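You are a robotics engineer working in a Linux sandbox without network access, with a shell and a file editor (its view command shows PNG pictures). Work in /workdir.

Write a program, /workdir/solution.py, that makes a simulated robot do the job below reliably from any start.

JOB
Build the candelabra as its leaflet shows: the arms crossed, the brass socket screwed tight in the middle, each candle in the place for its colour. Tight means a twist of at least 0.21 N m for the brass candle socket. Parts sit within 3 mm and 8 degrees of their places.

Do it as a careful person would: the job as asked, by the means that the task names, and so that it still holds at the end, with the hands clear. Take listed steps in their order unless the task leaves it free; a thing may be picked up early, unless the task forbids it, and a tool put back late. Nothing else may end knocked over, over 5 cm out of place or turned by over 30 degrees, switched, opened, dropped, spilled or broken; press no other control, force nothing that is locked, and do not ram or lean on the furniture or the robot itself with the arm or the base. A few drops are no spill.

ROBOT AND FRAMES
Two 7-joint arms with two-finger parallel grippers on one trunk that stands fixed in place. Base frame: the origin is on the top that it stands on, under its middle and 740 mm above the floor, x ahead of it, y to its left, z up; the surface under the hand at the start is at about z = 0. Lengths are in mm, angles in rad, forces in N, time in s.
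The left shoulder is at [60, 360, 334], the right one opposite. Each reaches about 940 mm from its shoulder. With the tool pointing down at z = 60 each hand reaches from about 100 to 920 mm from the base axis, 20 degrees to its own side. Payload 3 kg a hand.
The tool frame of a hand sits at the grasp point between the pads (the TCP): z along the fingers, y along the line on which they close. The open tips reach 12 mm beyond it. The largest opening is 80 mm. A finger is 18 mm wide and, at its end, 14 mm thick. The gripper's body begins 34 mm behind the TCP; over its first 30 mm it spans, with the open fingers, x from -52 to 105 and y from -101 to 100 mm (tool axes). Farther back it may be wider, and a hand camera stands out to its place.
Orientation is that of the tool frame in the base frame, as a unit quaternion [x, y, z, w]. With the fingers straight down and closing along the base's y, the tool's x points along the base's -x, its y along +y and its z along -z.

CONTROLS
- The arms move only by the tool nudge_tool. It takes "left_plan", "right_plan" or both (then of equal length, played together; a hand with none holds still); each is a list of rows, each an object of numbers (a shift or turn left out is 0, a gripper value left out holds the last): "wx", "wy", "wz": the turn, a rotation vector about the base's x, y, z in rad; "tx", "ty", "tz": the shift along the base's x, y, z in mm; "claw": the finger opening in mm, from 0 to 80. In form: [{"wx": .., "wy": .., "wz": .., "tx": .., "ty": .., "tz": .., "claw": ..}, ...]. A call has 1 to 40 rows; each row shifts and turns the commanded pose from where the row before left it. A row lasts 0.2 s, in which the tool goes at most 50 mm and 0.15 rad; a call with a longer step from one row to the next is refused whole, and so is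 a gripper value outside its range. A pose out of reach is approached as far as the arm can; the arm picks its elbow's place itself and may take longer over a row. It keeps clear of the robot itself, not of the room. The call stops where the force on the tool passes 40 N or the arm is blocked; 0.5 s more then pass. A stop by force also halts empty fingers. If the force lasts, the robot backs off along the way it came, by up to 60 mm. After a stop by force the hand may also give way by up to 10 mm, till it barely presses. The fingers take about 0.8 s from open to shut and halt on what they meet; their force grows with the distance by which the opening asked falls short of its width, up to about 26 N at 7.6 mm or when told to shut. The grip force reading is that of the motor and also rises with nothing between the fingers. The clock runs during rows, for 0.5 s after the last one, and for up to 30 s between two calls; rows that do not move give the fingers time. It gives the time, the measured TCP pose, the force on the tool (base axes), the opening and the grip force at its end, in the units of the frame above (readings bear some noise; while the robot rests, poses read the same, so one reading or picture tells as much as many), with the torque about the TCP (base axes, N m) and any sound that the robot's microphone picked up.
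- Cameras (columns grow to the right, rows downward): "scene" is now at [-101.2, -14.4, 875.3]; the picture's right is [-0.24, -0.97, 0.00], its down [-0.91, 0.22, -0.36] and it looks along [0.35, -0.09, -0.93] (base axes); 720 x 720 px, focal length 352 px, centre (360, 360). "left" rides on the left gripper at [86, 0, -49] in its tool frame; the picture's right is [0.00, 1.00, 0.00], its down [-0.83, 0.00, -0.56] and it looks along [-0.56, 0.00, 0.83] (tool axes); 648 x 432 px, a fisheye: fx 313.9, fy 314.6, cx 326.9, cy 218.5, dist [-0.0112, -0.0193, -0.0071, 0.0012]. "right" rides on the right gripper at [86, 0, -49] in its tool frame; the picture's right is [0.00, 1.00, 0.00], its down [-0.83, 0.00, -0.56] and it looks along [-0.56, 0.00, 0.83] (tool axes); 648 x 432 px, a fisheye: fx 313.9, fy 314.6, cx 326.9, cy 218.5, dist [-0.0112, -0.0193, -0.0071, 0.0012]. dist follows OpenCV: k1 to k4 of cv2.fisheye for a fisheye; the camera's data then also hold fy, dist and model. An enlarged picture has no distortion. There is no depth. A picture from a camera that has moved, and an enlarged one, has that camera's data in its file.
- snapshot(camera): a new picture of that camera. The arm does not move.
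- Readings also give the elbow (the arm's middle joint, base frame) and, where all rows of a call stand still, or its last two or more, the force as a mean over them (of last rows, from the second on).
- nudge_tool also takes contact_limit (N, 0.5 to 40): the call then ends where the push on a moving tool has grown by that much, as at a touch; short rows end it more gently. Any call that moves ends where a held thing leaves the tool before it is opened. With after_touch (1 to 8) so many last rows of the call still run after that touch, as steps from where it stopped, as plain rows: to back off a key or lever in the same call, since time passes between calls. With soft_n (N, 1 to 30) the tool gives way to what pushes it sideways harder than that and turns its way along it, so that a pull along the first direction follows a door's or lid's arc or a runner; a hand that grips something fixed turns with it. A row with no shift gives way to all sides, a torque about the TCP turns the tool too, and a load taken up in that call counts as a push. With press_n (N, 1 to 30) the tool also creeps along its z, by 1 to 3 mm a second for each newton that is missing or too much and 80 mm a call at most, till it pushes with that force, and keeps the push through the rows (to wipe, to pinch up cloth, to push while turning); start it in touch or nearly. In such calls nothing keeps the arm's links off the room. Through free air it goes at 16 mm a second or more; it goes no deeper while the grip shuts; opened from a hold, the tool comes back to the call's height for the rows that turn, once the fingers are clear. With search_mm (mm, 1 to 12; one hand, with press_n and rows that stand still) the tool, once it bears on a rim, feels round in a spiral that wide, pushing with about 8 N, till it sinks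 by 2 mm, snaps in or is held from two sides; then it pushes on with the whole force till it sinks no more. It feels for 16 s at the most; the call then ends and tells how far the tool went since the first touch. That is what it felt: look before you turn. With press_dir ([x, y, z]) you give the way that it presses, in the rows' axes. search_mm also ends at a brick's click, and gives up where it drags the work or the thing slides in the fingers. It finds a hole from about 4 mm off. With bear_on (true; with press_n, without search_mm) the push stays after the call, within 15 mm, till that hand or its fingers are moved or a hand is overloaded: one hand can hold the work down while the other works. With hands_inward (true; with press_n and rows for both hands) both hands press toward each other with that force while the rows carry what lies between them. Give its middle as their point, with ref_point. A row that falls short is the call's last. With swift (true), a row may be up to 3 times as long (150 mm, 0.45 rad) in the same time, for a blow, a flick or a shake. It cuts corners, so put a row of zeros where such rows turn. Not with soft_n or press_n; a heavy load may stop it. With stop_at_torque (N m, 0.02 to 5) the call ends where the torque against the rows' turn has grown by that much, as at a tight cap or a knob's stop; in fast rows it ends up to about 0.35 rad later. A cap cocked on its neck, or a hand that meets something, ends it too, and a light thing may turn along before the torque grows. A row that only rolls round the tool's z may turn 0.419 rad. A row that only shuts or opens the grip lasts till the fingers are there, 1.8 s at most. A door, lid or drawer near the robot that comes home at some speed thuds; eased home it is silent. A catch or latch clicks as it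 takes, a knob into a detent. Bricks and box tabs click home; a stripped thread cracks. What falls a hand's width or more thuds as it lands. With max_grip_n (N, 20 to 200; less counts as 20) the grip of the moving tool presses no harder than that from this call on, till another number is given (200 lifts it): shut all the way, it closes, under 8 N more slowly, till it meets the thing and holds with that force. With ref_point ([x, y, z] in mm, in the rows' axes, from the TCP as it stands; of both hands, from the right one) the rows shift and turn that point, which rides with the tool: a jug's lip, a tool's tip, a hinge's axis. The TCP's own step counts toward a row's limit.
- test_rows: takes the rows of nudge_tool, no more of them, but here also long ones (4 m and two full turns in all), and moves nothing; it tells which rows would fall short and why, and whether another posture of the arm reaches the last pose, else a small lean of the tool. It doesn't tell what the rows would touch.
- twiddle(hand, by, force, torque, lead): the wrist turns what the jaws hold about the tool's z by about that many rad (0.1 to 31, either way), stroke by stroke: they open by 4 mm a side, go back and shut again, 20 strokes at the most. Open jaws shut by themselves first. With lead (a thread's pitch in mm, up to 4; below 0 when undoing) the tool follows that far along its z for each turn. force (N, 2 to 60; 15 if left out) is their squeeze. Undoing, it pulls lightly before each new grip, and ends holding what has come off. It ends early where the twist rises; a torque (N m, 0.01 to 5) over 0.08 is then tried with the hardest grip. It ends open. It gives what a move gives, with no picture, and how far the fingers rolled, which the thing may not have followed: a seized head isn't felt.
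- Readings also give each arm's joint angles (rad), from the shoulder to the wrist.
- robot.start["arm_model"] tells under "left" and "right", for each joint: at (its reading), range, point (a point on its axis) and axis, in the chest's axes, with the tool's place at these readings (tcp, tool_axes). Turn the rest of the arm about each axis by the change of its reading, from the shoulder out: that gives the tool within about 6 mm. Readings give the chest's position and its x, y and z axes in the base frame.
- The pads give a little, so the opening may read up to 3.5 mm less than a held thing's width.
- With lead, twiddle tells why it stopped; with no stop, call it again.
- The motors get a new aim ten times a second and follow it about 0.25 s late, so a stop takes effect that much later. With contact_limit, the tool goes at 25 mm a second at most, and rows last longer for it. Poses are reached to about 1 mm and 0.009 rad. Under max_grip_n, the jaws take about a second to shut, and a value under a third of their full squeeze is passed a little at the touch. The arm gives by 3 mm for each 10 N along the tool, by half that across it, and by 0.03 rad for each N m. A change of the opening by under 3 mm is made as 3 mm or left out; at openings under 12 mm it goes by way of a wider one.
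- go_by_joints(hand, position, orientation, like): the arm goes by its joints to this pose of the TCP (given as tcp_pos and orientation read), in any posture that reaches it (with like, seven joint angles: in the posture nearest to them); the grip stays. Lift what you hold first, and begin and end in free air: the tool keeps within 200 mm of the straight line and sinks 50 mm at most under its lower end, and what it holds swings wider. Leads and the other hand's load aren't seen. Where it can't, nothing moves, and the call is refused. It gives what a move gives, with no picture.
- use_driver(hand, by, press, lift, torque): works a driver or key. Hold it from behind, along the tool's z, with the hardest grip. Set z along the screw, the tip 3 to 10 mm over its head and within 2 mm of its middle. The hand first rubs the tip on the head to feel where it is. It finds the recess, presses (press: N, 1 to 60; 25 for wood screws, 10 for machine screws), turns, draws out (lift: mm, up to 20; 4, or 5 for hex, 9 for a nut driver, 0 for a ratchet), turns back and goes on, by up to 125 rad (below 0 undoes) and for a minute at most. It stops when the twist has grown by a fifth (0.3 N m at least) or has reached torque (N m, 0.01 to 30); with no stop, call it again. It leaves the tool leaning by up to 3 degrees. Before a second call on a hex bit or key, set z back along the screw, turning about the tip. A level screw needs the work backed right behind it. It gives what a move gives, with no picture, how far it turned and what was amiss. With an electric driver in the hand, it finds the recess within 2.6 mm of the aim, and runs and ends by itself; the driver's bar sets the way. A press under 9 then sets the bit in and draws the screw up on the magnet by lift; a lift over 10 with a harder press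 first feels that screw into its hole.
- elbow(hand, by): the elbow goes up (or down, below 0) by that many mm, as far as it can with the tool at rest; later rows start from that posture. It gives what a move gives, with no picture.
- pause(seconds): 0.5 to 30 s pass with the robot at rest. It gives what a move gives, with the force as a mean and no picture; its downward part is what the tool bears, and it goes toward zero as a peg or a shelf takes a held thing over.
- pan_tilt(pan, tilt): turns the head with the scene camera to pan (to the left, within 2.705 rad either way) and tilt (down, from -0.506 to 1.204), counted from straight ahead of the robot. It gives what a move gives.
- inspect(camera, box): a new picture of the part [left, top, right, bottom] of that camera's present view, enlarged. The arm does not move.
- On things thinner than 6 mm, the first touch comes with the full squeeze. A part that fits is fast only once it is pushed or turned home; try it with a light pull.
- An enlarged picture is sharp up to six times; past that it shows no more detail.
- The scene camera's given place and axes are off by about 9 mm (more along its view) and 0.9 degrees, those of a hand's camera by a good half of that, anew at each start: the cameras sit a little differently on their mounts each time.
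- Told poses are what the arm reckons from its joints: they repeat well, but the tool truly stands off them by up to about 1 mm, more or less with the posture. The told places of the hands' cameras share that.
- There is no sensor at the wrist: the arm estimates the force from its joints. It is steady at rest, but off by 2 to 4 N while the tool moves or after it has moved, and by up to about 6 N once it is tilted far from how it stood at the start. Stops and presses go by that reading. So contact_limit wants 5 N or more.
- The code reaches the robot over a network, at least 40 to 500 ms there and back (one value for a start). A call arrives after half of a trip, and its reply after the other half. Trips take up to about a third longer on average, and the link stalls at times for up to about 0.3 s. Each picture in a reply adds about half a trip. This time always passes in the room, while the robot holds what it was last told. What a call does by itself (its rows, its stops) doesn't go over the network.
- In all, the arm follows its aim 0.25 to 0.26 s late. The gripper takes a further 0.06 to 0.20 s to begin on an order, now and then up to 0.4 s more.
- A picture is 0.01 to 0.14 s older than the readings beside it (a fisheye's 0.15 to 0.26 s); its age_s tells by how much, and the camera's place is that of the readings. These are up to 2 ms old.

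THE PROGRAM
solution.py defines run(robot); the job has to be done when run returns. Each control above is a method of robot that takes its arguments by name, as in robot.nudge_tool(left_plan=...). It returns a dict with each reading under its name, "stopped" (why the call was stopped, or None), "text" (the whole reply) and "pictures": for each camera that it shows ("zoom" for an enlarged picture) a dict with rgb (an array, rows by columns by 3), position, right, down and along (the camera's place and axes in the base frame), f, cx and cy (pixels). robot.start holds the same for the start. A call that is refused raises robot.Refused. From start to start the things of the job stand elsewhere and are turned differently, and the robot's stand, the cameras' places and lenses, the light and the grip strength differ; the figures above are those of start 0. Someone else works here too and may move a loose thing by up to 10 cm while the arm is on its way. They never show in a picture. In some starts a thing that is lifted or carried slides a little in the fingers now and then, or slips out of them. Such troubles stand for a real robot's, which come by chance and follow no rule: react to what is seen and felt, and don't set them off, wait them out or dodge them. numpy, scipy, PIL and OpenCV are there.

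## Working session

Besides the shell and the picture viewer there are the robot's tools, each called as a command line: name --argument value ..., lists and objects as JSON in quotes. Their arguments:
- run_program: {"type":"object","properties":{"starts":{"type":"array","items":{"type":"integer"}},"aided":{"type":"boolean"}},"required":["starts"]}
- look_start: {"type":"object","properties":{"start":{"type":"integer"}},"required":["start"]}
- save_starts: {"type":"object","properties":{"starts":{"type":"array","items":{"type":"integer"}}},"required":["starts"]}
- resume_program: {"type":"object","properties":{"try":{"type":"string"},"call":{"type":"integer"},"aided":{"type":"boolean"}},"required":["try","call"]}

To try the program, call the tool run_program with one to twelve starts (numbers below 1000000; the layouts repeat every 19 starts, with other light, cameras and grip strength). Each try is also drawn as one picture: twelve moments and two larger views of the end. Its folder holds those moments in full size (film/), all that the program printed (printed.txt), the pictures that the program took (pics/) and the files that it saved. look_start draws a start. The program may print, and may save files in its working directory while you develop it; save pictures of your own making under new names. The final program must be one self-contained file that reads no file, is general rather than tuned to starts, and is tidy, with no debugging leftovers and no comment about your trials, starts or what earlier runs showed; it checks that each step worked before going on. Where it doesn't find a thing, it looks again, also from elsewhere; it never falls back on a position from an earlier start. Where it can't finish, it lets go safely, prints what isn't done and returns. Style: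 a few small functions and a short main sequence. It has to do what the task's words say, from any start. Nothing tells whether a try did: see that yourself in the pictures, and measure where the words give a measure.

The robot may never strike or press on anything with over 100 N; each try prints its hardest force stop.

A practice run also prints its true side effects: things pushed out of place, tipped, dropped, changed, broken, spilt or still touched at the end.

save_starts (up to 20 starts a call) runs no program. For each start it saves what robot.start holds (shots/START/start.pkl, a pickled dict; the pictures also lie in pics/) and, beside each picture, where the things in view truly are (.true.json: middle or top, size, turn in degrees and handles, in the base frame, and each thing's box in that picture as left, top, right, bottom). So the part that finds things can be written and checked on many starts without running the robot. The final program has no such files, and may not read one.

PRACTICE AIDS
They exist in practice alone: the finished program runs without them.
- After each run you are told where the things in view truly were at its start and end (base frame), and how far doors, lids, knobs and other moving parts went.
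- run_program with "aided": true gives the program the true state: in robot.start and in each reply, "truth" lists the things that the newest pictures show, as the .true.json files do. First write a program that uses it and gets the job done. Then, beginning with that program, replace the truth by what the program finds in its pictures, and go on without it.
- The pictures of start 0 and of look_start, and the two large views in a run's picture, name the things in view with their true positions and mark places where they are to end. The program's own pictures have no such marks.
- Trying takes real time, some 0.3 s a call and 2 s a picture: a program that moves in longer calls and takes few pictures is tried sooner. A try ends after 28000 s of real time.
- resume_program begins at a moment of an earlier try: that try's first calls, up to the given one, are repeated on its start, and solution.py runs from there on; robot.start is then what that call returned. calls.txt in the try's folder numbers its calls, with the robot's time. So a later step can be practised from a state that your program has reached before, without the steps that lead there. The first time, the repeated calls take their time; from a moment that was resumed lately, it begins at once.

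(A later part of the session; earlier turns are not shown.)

```bash
cd /workdir; wc -l src/*; cat src/a_head* src/b_shapes* src/c_vision*
```

```text
   91 src/a_head.py
  113 src/b_shapes.py
  146 src/c_vision.py
  139 src/d_arms.py
  132 src/e_hand.py
   91 src/f_parts.py
  329 src/g_cell.py
  202 src/h_work.py
  203 src/i_survey.py
   34 src/j_calibrate.py
  134 src/k_main.py
 1614 total
"""Builds the candelabra of the leaflet with two arms and their hand cameras.

Lengths are in mm, angles in rad. A pose is a 4 x 4 matrix in the base frame.
"""
from collections import Counter
from copy import copy
from dataclasses import dataclass
from itertools import accumulate, chain as concatenated, islice, product

import cv2
import numpy as np
from numpy.linalg import inv, norm
from scipy.optimize import least_squares
from scipy.sparse.csgraph import dijkstra
from scipy.spatial.distance import cdist
from scipy.spatial.transform import Rotation


class Setback(Exception):
    """A step went wrong in a way that another try may mend."""


# ---------------------------------------------------------------- geometry

def pose(at=(0, 0, 0), axes=np.eye(3)):
    result = np.eye(4)
    result[:3, :3], result[:3, 3] = axes, at
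    return result


def turn(vector):
    return Rotation.from_rotvec(vector).as_matrix()


def about(axis, angle):
    """Rotation matrices about x (0), y (1) or z (2), for one angle or many."""
    i, j = (axis + 1) % 3, (axis + 2) % 3
    result = np.zeros(np.shape(angle) + (3, 3))
    result[..., axis, axis] = 1
    result[..., i, i] = result[..., j, j] = np.cos(angle)
    result[..., j, i], result[..., i, j] = np.sin(angle), -np.sin(angle)
    return result


def upright(at, yaw=0.0):
    return pose(at, about(2, yaw))


def shifted(frame, by):
    return pose(frame[:3, 3] + by, frame[:3, :3])


def raised(frame, by):
    return shifted(frame, (0, 0, by))


def rolled(frame, by):
    return pose(frame[:3, 3], about(2, by) @ frame[:3, :3])


def carry(frame, points):
    return np.asarray(points) @ frame[:3, :3].T + frame[:3, 3]


def yaw_of(frame):
    return np.arctan2(frame[1, 0], frame[0, 0])


def lean_of(frame):
    return np.arccos(np.clip(frame[2, 2], -1, 1))


def unit(vectors):
    return vectors / np.maximum(norm(vectors, axis=-1, keepdims=True), 1e-9)


def difference(start, end):
    """The shift and the rotation vector that take one pose to another."""
    return np.r_[end[:3, 3] - start[:3, 3], Rotation.from_matrix(end[:3, :3] @ start[:3, :3].T).as_rotvec()]


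def label(frame):
    return (np.round(frame, 2) + 0.0).tobytes()


def grid(reach, step):
    """Offsets on a lattice; reach and step hold one value for each axis."""
    axes = [s * np.arange(-round(r / s), round(r / s) + 1) for r, s in np.broadcast(reach, step)]
    return np.stack(np.meshgrid(*axes), -1).reshape(-1, len(axes))


# ---------------------------------------------------------------- shapes of the parts

def ring(radius, z):
    """Points and tangents of a level circle."""
    angle = np.linspace(0, 2 * np.pi, int(np.clip(4 * radius, 24, 60)), endpoint=False)
    c, s = np.cos(angle), np.sin(angle)
    return np.c_[radius * c, radius * s, z + 0 * c], np.c_[-s, c, 0 * c]


def line(start, end):
    count = int(np.clip(norm(end - start), 8, 30))
    return np.linspace(start, end, count + 4)[2:-2], np.tile(unit(end - start), (count, 1))


def joined(edges):
    return tuple(map(np.vstack, zip(*edges)))


class Turned:
    """A round solid. Outside and bore are profiles of (radius, height); rims are its sharp circles."""

    def __init__(self, outside, rims, bore=((0, 0),)):
        self.outside, self.bore = np.array(outside, float).T, np.array(bore, float).T
        self.rims = joined([ring(*rim) for rim in rims])

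    def holds(self, points):
        radius, z = norm(points[..., :2], axis=-1), points[..., 2]
        outer = np.interp(z, *self.outside[::-1], left=0, right=0)
        return (radius < outer - 0.15) & (radius > np.interp(z, *self.bore[::-1]) - 0.01)

    def edges(self, eye):
        """The rims, and the outline where the lines of sight graze the solid."""
        z = np.linspace(*self.outside[1, [0, -1]], 26)[1:-1]
        below, radius, above = (np.interp(z + dz, *self.outside[::-1]) for dz in (-0.01, 0, 0.01))
        slope = (above - below) / 0.02
        cosine = (radius + slope * (eye[2] - z)) / max(norm(eye[:2]), 1e-6)
        z, radius, slope, cosine = (np.tile(v[abs(cosine) < 1], 2) for v in (z, radius, slope, cosine))
        angle = np.arctan2(eye[1], eye[0]) + np.arccos(cosine) * np.repeat([1, -1], len(z) // 2)
        points = np.c_[radius * np.cos(angle), radius * np.sin(angle), z]
        tangents = unit(np.cross(np.c_[np.cos(angle), np.sin(angle), -slope], eye - points))
        return joined([self.rims, (points, tangents)])


class Block:
    """A box around the z axis. Only the edges of its top are looked for."""

    def __init__(self, length, width, bottom, top):
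        self.low, self.high = np.array([-length / 2, -width / 2, bottom]), np.array([length / 2, width / 2, top])
        corners = self.high * np.array([(1, 1, 1), (-1, 1, 1), (-1, -1, 1), (1, -1, 1)])
        self.lines = joined(map(line, corners, np.roll(corners, 1, 0)))

    def holds(self, points):
        return ((points > self.low + 0.05) & (points < self.high - 0.05)).all(-1)

    def edges(self, eye):
        return self.lines


class Sheet:
    """A leaning sheet that stands on the y axis. Its bottom edge and the lower part of its sides are looked for."""

    def __init__(self, width, slant):
        left = np.array([0, width / 2, 0])
        self.lines = joined([line(left, 0 * left), line(-left, 0 * left), line(left, left + slant / 2), line(-left, slant / 2 - left)])

    def holds(self, points):
        return np.zeros(points.shape[:-1], bool)

    def edges(self, eye):
        return self.lines


class Compound:
    """Solids in a row, each given with its place along x."""

    def __init__(self, *pieces):
        self.pieces = [(solid, np.array([x, 0, 0])) for solid, x in pieces]

    def holds(self, points):
        return np.any([solid.holds(points - at) for solid, at in self.pieces], 0)

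    def edges(self, eye):
        found = [(solid.edges(eye - at), at) for solid, at in self.pieces]
        return joined([(points + at, tangents) for (points, tangents), at in found])


def socket_shape(cup, mouth):
    return Turned([(11.5, 0), (11.5, 3), (8, 6), (8, 11), (cup - 0.9, 15), (cup, 19), (cup, 36.3), (cup + 1, 38.5), (cup + 1, 40)],
                  [(11.5, 0), (11.5, 3), (8, 6), (4.2, 0), (cup - 0.9, 15), (cup + 1, 40), (mouth, 40)],
                  [(4.2, 0), (4.2, 14), (0, 14.1), (0, 18), (mouth - 1, 18.1), (mouth - 1, 38), (mouth, 40)])


def bead_shape(face, belly, height):
    z = np.linspace(0, height, 13)
    radius = np.sqrt(belly ** 2 - (belly ** 2 - face ** 2) * (2 * z / height - 1) ** 2)
    return Turned(np.c_[radius, z], product((face, 6.33), (0, height)), [(6.33, 0)])


def arm_shape(reach):
    return Compound((HUB, 0), (Block(9.7, 9.7, 5, 9), 0), (Block(2 * reach, 10.6, 0, 8.3), 0), (ARM_END, reach), (ARM_END, -reach))


BASE = Turned([(54.7, 0), (54.7, 5.7), (46, 11), (44.2, 13.6), (20, 22), (14, 26), (15, 29.5)], [(54.7, 5.7), (44.25, 13.6), (15, 29.5)])
THREAD = Turned([(3.98, 120), (3.98, 132.3), (3, 134)], [(3, 134)])
HUB = Turned([(13.96, 0), (13.96, 9)], [(13.96, 0), (13.96, 9)])
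PIN = Turned([(3.96, 3), (3.96, 14.3), (2.8, 16)], [(2.8, 16)])
ARM_END = Turned([(12, 0), (12, 8.2), (11.3, 9), (3.96, 9.01), (3.96, 23.3), (2.8, 25)], [(11.9, 0), (11.55, 8.6), (2.8, 25)])
DISH = Turned([(22.9, 0), (22.9, 9)], [(22.92, 9), (21.57, 9), (4.54, 3)], [(4.5, 0), (4.5, 3), (21.6, 3.5), (21.6, 9)])
RING = Turned([(11.9, 0), (11.9, 11.5), (11.45, 12)], [(11.87, 0.2), (11.44, 12), (6.81, 12)], [(6.4, 11.5), (6.81, 12)])
TAPER = Turned([(10.5, 0), (10.5, 78), (4, 89), (0.6, 90), (0.6, 98)], [(10.5, 0), (10.5, 78)])
STEM = Compound((Block(8.82, 8.82, 29.5, 119.5), 0), (THREAD, 0))
SLANT = np.array([160, 0, 277])
LEAFLET = Sheet(425, SLANT)
# ---------------------------------------------------------------- fitting shapes to pictures

class View:
    """A picture with its camera; mount is the camera's true pose in its told one."""

    def __init__(self, picture, mount):
        axes = np.column_stack([picture['right'], picture['down'], picture['along']])
        self.told = pose(picture['position'], Rotation.from_matrix(axes).as_matrix())
        self.frame = self.told @ mount
        self.eye = self.frame[:3, 3]
        self.rgb = picture['rgb']
        self.focus = np.array([picture['f'], picture.get('fy', picture['f'])])
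        self.centre = np.array([picture['cx'], picture['cy']])
        self.fisheye = picture['dist'] if picture.get('model') == 'fisheye' else None
        self.blurs = {}
        self.cover = np.zeros((0, 4))

    def bent(self, angle):
        """Distance from the picture's centre, in focal lengths, of a ray at this angle."""
        if self.fisheye is None:
            return np.tan(np.minimum(angle, 1.5))
        return angle * (1 + sum(k * angle ** (2 * n + 2) for n, k in enumerate(self.fisheye)))

    def project(self, points):
        local = (points - self.eye) @ self.frame[:3, :3]
        if self.fisheye is None:
            return self.centre + self.focus * local[..., :2] / np.maximum(local[..., 2:], 1)
        angle = np.arctan2(norm(local[..., :2], axis=-1, keepdims=True), local[..., 2:])
        return self.centre + self.focus * unit(local[..., :2]) * self.bent(np.minimum(angle, 1.35))

    def rays(self, pixels):
        flat = (pixels - self.centre) / self.focus
        angles = np.linspace(0, 1.35, 2000)
        angle = np.interp(norm(flat, axis=-1, keepdims=True), self.bent(angles), angles)
        return np.concatenate([unit(flat) * np.sin(angle), np.cos(angle)], -1) @ self.frame[:3, :3].T

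    def on_level(self, pixels, z):
        rays = self.rays(pixels)
        return self.eye + rays * (z - self.eye[2]) / np.minimum(rays[..., 2:], -0.02)

    def shows(self, pixels):
        return ((pixels > 2) & (pixels < np.array(self.rgb.shape[1::-1]) - 3)).all(-1)

    def covered(self, points):
        """Marks the points that lie in or behind a ball of the cover."""
        rays, centres = unit(points - self.eye), self.cover[:, :3] - self.eye
        depth = np.clip(rays @ centres.T, 0, norm(points - self.eye, axis=1, keepdims=True))
        return (norm(depth[..., None] * rays[:, None] - centres, axis=2) < self.cover[:, 3]).any(1)

    def pixels_per_mm(self, point):
        return self.focus[0] / norm(point - self.eye)

    def edge_map(self, blur):
        """The structure tensor (xx, xy, yy) of the colours, scaled to the height of a step."""
        blur = round(max(blur, 0.8), 1)
        if blur not in self.blurs:
            smooth = cv2.GaussianBlur(self.rgb.astype(np.float32), (0, 0), blur) * (1.25 * np.hypot(blur, 0.8))
            dx, dy = (cv2.Sobel(smooth, -1, a, 1 - a, ksize=1) for a in (1, 0))
            self.blurs[blur] = np.dstack([(a * b).mean(2) for a, b in ((dx, dx), (dx, dy), (dy, dy))])
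        return self.blurs[blur]

    def contrast(self, pixels, normals, blur):
        """Height of the step in colour across the normals, less that along them."""
        maps = pixels.astype(np.float32)
        xx, xy, yy = cv2.split(cv2.remap(self.edge_map(blur), maps, None, cv2.INTER_LINEAR))
        nx, ny = normals[..., 0], normals[..., 1]
        across = np.maximum(xx * nx * nx + 2 * xy * nx * ny + yy * ny * ny, 0)
        return np.maximum(np.sqrt(across) - 1.5 * np.sqrt(np.maximum(xx + yy - across, 0)), 0)


def model_edges(shape, frame, view):
    """The shape's edges that the view shows: points, tangents, pixels and normals in the picture."""
    eye = carry(inv(frame), view.eye)
    points, tangents = shape.edges(eye)
    hidden = shape.holds(points[:, None] + np.geomspace(0.6, 90, 24)[:, None] * unit(eye - points)[:, None]).any(1)
    points, tangents = carry(frame, points[~hidden]), tangents[~hidden] @ frame[:3, :3].T
    pixels = view.project(points)
    along = unit(view.project(points + 0.01 * tangents) - pixels)
    keep = view.shows(pixels) & ~view.covered(points)
    return points[keep], tangents[keep], pixels[keep], along[keep, ::-1] * (1, -1)


def likely_poses(shape, frames, view, offsets, blur_mm, count):
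    """The few shifted frames whose edges fall best on edges of the picture."""
    peaks = []
    for frame in frames:
        points, _, _, normals = model_edges(shape, frame, view)
        if len(points) < 12:
            continue
        every = slice(None, None, len(points) // 120 + 1)
        blur = blur_mm * view.pixels_per_mm(frame[:3, 3])
        contrast = np.vstack([view.contrast(view.project(points[every] + some[:, None]), normals[every], blur)
                              for some in np.array_split(offsets, len(offsets) // 4000 + 1)])
        score = (contrast / (contrast + 15)).mean(1)
        for _ in range(count):
            best = score.argmax()
            peaks.append((score[best], shifted(frame, offsets[best])))
            score[norm(offsets - offsets[best], axis=1) <= 3 * blur_mm] = -1
    return [frame for score, frame in sorted(peaks, key=lambda peak: -peak[0])[:count] if score > 0]


def edge_residuals(shape, frame, view, window):
    """For each model edge: its distance from the nearest strong edge, and how a move changes that."""
    points, tangents, pixels, normals = model_edges(shape, frame, view)
    if not len(points):
        return np.zeros(0), np.zeros((0, 6))
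    scale = view.pixels_per_mm(frame[:3, 3])
    width = max(window * scale, 2)
    steps = np.linspace(-width, width, 25)
    contrast = view.contrast(pixels[:, None] + steps[:, None] * normals[:, None], normals[:, None], 0.12 * scale)
    before, here, after = contrast[:, :-2], contrast[:, 1:-1], contrast[:, 2:]
    merit = np.sqrt(here) * np.exp(-(steps[1:-1] / width) ** 2) * ((here >= before) & (here >= after) & (here > 6))
    pick = np.arange(len(points)), merit.argmax(1)
    bend = np.minimum(before - 2 * here + after, -1e-6)[pick]
    found = steps[pick[1] + 1] + (steps[1] - steps[0]) * np.clip(0.5 * (before - after)[pick] / bend, -1, 1)
    planes = unit(np.cross(view.rays(pixels + found[:, None] * normals), tangents))
    distance = np.where(merit[pick] > 0, ((points - view.eye) * planes).sum(1), 99)
    return distance, np.hstack([planes, np.cross(points - frame[:3, 3], planes)])


def refine(shape, frame, views, slack, axes=np.eye(3), coarse=()):
    """Moves the frame till its edges fit. Slack tells how far it may shift along and turn about the axes."""
    freedom = np.kron(np.eye(2), axes) * slack
    grain = max(1.0, 4 / min(view.pixels_per_mm(frame[:3, 3]) for view in views))
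    moved, weight = np.zeros(6), np.zeros(1)
    for window in grain * np.array([*coarse, 0.9, 0.7, 0.5, 0.4, 0.4]):
        distance, slope = map(np.concatenate, zip(*(edge_residuals(shape, frame, v, window) for v in views)))
        if len(distance) < 12:
            return frame, 0.0
        slope, step = slope @ freedom, np.zeros(6)
        for _ in range(3):
            weight = 1 / (1 + ((distance + slope @ step) / (0.4 * window)) ** 2) ** 2
            trust = weight / 0.3 ** 2
            step = -np.linalg.solve((slope.T * trust) @ slope + np.eye(6), slope.T @ (trust * distance) + moved)
        moved += step
        change = freedom @ step
        frame = pose(frame[:3, 3] + change[:3], turn(change[3:]) @ frame[:3, :3])
    return frame, weight.mean()


def fit(shape, frames, view, offsets, slack, axes=np.eye(3), blur_mm=0.4, coarse=()):
    """Searches the offsets from the frames for the shape. Gives its pose and the share of its edges seen."""
    found = [refine(shape, frame, [view], slack, axes, coarse) for frame in likely_poses(shape, frames, view, offsets, blur_mm, 3)]
    return max(found, key=lambda result: result[1], default=(frames[0], 0.0))
```

```bash
cd /workdir; cat src/d_arms* src/e_hand*
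```

```text
# ---------------------------------------------------------------- the arms and the room they need

SIDES = {'right': -1, 'left': 1}
LOWEST = np.array([-2.862, -1.728, -2.862, 0.105, -2.862, -0.576, -3.648])
HIGHEST = np.array([2.862, 1.728, 2.862, 3.037, 2.862, 3.124, 2.077])
PARKED = np.array([-0.95, -0.5, 0, 2.35, 0, 0.3, 0])
SHOULDER, UPPER_ARM, FOREARM, WRIST = np.array([(60, -360, 334), (82.5, 0, 316), (-82.5, 0, 384), (-88, 0, 207)])


def chain(start, end, radius, count):
    """Balls in a row. Bodies are given as balls: x, y, z and radius."""
    return np.c_[np.linspace(start, end, count), np.full(count, radius)]


def placed(frame, balls):
    centres = balls[:, :3] @ np.swapaxes(frame[..., :3, :3], -1, -2) + frame[..., None, :3, 3]
    return np.concatenate([centres, np.broadcast_to(balls[:, 3:], centres.shape[:-1] + (1,))], -1)


def clearance(balls, obstacles):
    """The least gap to the obstacles, for one body or for each of many."""
    flat = balls.reshape(-1, 4)
    gaps = (cdist(flat[:, :3], obstacles[:, :3]) - obstacles[:, 3]).min(1) - flat[:, 3]
    return gaps.reshape(balls.shape[:-1]).min(-1)


FAR = 1e7
TABLE = np.array([(300, 0, -FAR, FAR)])
TRUNK = np.vstack([chain((0, 0, 20), (0, 0, 800), 42, 22), [(40, 0, 80, 42)]]
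                  + [chain((60, y, 30), (60, y, 250), 76, 6) for y in (-360, 360)]
                  + [chain((-20, y - 30, 40), (-20, y + 30, 40), 85, 2) for y in (-360, 360)]
                  + [chain((85, y - 35, -15), (85, y + 35, -15), 50, 3) for y in (-360, 360)])
COLUMNS = {side: chain((60, 360 * sign, 30), (60, 360 * sign, 334), 76, 7) for side, sign in SIDES.items()}
PALM = np.vstack([chain((0, -87, -51), (0, 87, -51), 17, 13), chain((0, -78, -82), (0, 78, -82), 28, 7),
                  [(94, 0, -65, 21), (60, 0, -84, 14), (0, 60, -140, 32), (0, -60, -140, 32)],
                  chain((-42, -7, -56), (-42, 7, -56), 13, 2), [(-38, 0, -76, 20)],
                  chain((0, 0, -140), (0, 0, -215), 48, 3)])


def fingers(gap):
    return np.array([(0, side * (gap / 2 + out), z, radius) for side in (-1, 1)
                     for out, z, radius in ((7, 5, 10), (8, -7, 11), (16, -24, 13))])


def pointing(heading, tilt=0.0):
    """Tool axes: the camera looks toward the heading, and the fingers lean that way by the tilt."""
    return about(2, heading) @ about(1, -tilt) @ np.diag([-1, 1, -1])


def forward(side, q):
    """The tool's pose and the arm's balls for one set of joint angles or for many."""
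    mirror = np.array([1, -SIDES[side], 1])
    turns = list(accumulate((about(axis, q[..., n]) for n, axis in enumerate((2, 1, 2, 1, 2, 1, 2))), np.matmul))
    elbow = SHOULDER + turns[2] @ UPPER_ARM
    wrist = elbow + turns[3] @ FOREARM
    tool = np.zeros(q.shape[:-1] + (4, 4)) + np.eye(4)
    tool[..., :3, :3], tool[..., :3, 3] = turns[6] * np.outer(mirror, mirror), (wrist + turns[5] @ WRIST) * mirror
    links = [(elbow, 95), (wrist, 60), (wrist + 75 * turns[5][..., 1], 50), (wrist - 75 * turns[5][..., 1], 50)]
    links += [(wrist + turns[3] @ (0, 0, -back), 72) for back in (110, 200, 290)]
    links += [(SHOULDER + turns[2] @ (0, 0, up), 85) for up in (110, 220)]
    return tool, np.stack([np.insert(centre * mirror, 3, radius, -1) for centre, radius in links], -2)


def inverse(side, tool):
    """All joint angles that reach a tool pose, in fine steps of the last joint."""
    mirror = np.array([1, -SIDES[side], 1])
    q7 = np.arange(LOWEST[6], HIGHEST[6], 0.02)
    hand = tool[:3, :3] * np.outer(mirror, mirror) @ about(2, -q7)
    span = tool[:3, 3] * mirror - hand @ WRIST - SHOULDER
    upper, fore = norm(UPPER_ARM), norm(FOREARM)
    with np.errstate(invalid='ignore'):
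        q4 = np.arccos(((span ** 2).sum(1) - upper ** 2 - fore ** 2) / (2 * upper * fore))
        q4 += np.arctan2(UPPER_ARM[0], UPPER_ARM[2]) - np.arctan2(FOREARM[0], FOREARM[2])
        in_forearm, in_hand = about(1, -q4) @ UPPER_ARM + FOREARM, np.einsum('nji,nj->ni', hand, span)
        roll = np.arcsin(-in_hand[:, 1] / in_forearm[:, 0])
    found = []
    for q5, sign in product((roll, np.pi - roll), (1, -1)):
        q6 = np.arctan2(in_forearm[:, 0] * np.cos(q5), in_forearm[:, 2]) - np.arctan2(in_hand[:, 0], in_hand[:, 2])
        arm = hand @ about(1, -q6) @ about(2, -q5) @ about(1, -q4)
        found.append(np.c_[np.arctan2(sign * arm[:, 1, 2], sign * arm[:, 0, 2]), sign * np.arccos(np.clip(arm[:, 2, 2], -1, 1)),
                           np.arctan2(sign * arm[:, 2, 1], -sign * arm[:, 2, 0]), q4, q5, q6, q7])
    q = (np.vstack(found) - LOWEST) % (2 * np.pi) + LOWEST
    return q[((q > LOWEST + 0.04) & (q < HIGHEST - 0.04)).all(1)]


def own_room(side, tool, arm):
    """How far the wrist and the palm stay outside the margins that the robot keeps around its bases."""
    palm = clearance(placed(tool, PALM), np.vstack(list(COLUMNS.values())))
    return np.minimum(clearance(arm[..., 1:2, :], COLUMNS[side]) - 94, palm - 28)


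def posture(side, tool, obstacles, near=None):
    """The easiest clear joint angles for a tool pose, with their strain; infinite strain if there are none."""
    q = inverse(side, tool)[::2]
    if len(q):
        arm = forward(side, q)[1]
        room = own_room(side, tool, arm)
        strain = 5 * np.maximum(0.35 - np.minimum(q - LOWEST, HIGHEST - q), 0).sum(1) + 0.1 * np.maximum(20 - room, 0)
        strain += 0.4 * abs(q[:, [2, 4]]).sum(1) + 0.1 * abs(q[:, 6]) + 3 * np.maximum(1 - q[:, 3], 0)
        order = np.argsort(strain if near is None else strain + 2 * abs(q - near).sum(1))
        few = order[((room > -15) & (arm[:, 0, 2] > 330))[order]][:24:2]
        for n in few[clearance(arm[few], obstacles) > 8] if len(few) else ():
            return q[n], strain[n]
    return None, np.inf


def route(side, start, goal, obstacles, load, chance):
    """The quickest clear way between two postures, as postures between which the joints go straight, or None."""
    def room(q):
        tool, arm = forward(side, q)
        body = np.concatenate([arm, placed(tool, np.vstack([PALM, load]))], -2)
        return np.stack([clearance(body, obstacles), own_room(side, tool, arm) + 10], -1)

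    stops = [start, goal] + [np.array([swing, 0, 0, 2.0, 0, 1.15, roll]) for swing in (-0.9, 0, 0.9) for roll in (-2, 0)]
    for q, retreat in product((start, goal), np.array([(0, 0, 1), (0.8, 0, 0.6)])):
        tool = forward(side, q)[0]
        for far in (50, 110, 180, 280):
            q = posture(side, shifted(tool, far * retreat), obstacles, q)[0]
            if q is None:
                break
            stops.append(q)
    detours = np.clip(chance.choice(stops, 60) + chance.normal(0, 0.4, (60, 7)), LOWEST + 0.2, HIGHEST - 0.2)
    stops = stops[:2] + [q for q in stops[2:] if room(q).min() > 8]
    usual, stops = len(stops), np.vstack([stops, detours[room(detours).min(1) > 25]])
    need = np.minimum(room(stops) - 3, 20)
    toll = np.where(np.arange(len(stops)) < usual, 0.3, 1.5)
    lengths = cdist(stops, stops, 'chebyshev') + toll + toll[:, None]
    while True:
        before, way = dijkstra(lengths, indices=0, return_predecessors=True)[1], [1]
        while way[0] > 0:
            way.insert(0, before[way[0]])
        if way[0] < 0:
            return None
        for a, b in zip(way, way[1:]):
            if (room(np.linspace(stops[a], stops[b], int(lengths[a, b] / 0.07))) < need[[a, b]].min(0)).any():
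                lengths[a, b] = lengths[b, a] = 0
                break
        else:
            return stops[way]
# ---------------------------------------------------------------- a hand

def row(step):
    return dict(zip(('tx', 'ty', 'tz', 'wx', 'wy', 'wz'), map(float, step)))


class Hand:
    """One arm with its gripper and its camera."""

    def __init__(self, robot, side):
        self.robot, self.side = robot, side
        self.shoulder = SHOULDER * (1, -SIDES[side], 1)
        self.read(robot.start)
        self.aim, self.hover = self.tool, 0
        self.lens = robot.start['pictures'][side]
        self.camera = inv(self.tool) @ View(self.lens, np.eye(4)).told
        self.mount = np.eye(4)
        self.part = self.hold = None
        self.verdicts = {}

    def read(self, reply):
        at, turned, self.joints, self.force, self.torque, self.gap = (
            np.array(reply['%s_%s' % (self.side, name)]) for name in
            ('tcp_pos', 'orientation', 'joint angles', 'ft_force', 'wrist_torque', 'finger_gap'))
        self.tool = pose(at, Rotation.from_quat(turned).as_matrix())

    def call(self, control, **arguments):
        reply = getattr(self.robot, control)(**arguments)
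        self.read(reply)
        reply['stopped'] = reply['stopped'] or 'out of reach' in reply['text']
        if reply['stopped']:
            self.aim = self.tool
        if self.part and self.gap < self.part.kind.width - 9:
            name, self.part = self.part.kind.name, None
            raise Setback('the %s slipped out of the fingers' % name)
        return reply

    def nudge(self, rows, **options):
        return self.call('nudge_tool', **{self.side + '_plan': rows}, **options)['stopped']

    def follow(self, poses, step=25, rest=0, **options):
        """Goes straight from pose to pose, step mm a row. Tells whether it came through without a stop."""
        rows = []
        for goal in poses:
            way, self.aim = difference(self.aim, goal), goal
            count = int(min(max(norm(way[:3]) / step, norm(way[3:]) / min(step / 150, 0.14)) + 1, 36))
            rows += [row(way / count)] * count
        rows += [{'tx': 0}] * rest
        return not any(self.nudge(rows[n:n + 40], **options) for n in range(0, len(rows), 40))

    def glide(self, goal, step=25, rest=0, **options):
        return self.follow([goal], step, rest, **options)

    def probe(self, depth, step, limit):
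        """Goes straight down till the push has grown by the limit. Tells whether it went the whole depth."""
        start = self.aim
        through = self.glide(raised(start, -depth), step, contact_limit=limit)
        self.aim = raised(start, -depth if through else (self.tool - start)[2, 3])
        return through

    def feel_in(self, push):
        """Feels round for the hole while the held part bears on its rim."""
        self.nudge([{'tx': 0}] * 2, press_n=push, search_mm=3)
        self.aim = self.tool

    def lift(self):
        """Goes straight up to the height from which the hand came down."""
        if self.aim[2, 3] < self.hover - 1:
            self.glide(raised(self.aim, self.hover - self.aim[2, 3]), 15)

    def go(self, q, goal):
        """Asks the robot to go to a pose by its joints. Tells whether it agreed."""
        try:
            self.call('go_by_joints', hand=self.side, position=goal[:3, 3].tolist(), like=q.tolist(),
                      orientation=Rotation.from_matrix(goal[:3, :3]).as_quat().tolist())
        except self.robot.Refused:
            return False
        return True

    def swing(self, start, end, goal=None):
        """Goes from posture to posture, in stages so short that the tool keeps near the straight line."""
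        poses = forward(self.side, np.linspace(start, end, 15))[0]
        path, goal = poses[:, :3, 3], poses[-1] if goal is None else goal
        bowed = norm(path - np.linspace(path[0], path[-1], 15), axis=1).max() > 150 or path[:, 2].min() < path[[0, -1], 2].min() - 35
        if bowed or not self.go(end, goal):
            if bowed or abs(end - start).max() > 0.5:
                self.swing(start, (start + end) / 2)
                return self.swing((start + end) / 2, end, goal)
            self.follow([poses[7], goal], 30)
        if norm(self.tool - goal) > 10:
            self.aim = self.tool
            raise Setback('the %s arm did not get through' % self.side)
        self.aim = goal

    def reaches(self, tool):
        """Asks the robot whether any posture of this arm reaches a pose."""
        if label(tool) not in self.verdicts:
            reply = self.robot.test_rows(**{self.side + '_plan': [row(difference(self.aim, tool))]})
            self.verdicts[label(tool)] = 'no clear posture' not in reply['text']
        return self.verdicts[label(tool)]

    def jaws(self, opening, **options):
        self.nudge([{'claw': float(np.clip(opening, 0, 80))}], **options)

    def rest(self, seconds=0.5):
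        self.call('pause', seconds=seconds)

    def overview(self):
        return View(self.robot.snapshot(camera=self.side)['pictures'][self.side], self.mount)

    def look(self, point, radius):
        """An enlarged view of the ball around a point."""
        lens = View(self.lens, self.mount)
        local = carry(lens.frame @ inv(self.tool @ self.camera @ self.mount), point)
        half = np.clip(radius * lens.pixels_per_mm(local), 54, 200)
        x, y = np.clip(lens.project(local), half, np.array(lens.rgb.shape[1::-1]) - half)
        reply = self.robot.inspect(camera=self.side, box=[int(x - half), int(y - half), int(x + half), int(y + half)])
        return View(reply['pictures']['zoom'], self.mount)

    def load(self):
        """The fingers and what they hold, as balls in the tool frame."""
        return np.vstack([fingers(self.gap)] + ([placed(self.hold, self.part.kind.balls)] if self.part else []))

    def body(self, joints=None):
        tool, arm = forward(self.side, self.joints if joints is None else joints)
        return np.vstack([arm, np.r_[self.shoulder, 125], placed(tool, np.vstack([PALM, self.load()]))])

    def heading_to(self, point):
        return np.arctan2(*(point - self.shoulder)[1::-1])

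    def parked(self):
        return norm(self.tool - forward(self.side, PARKED)[0]) < 15
```

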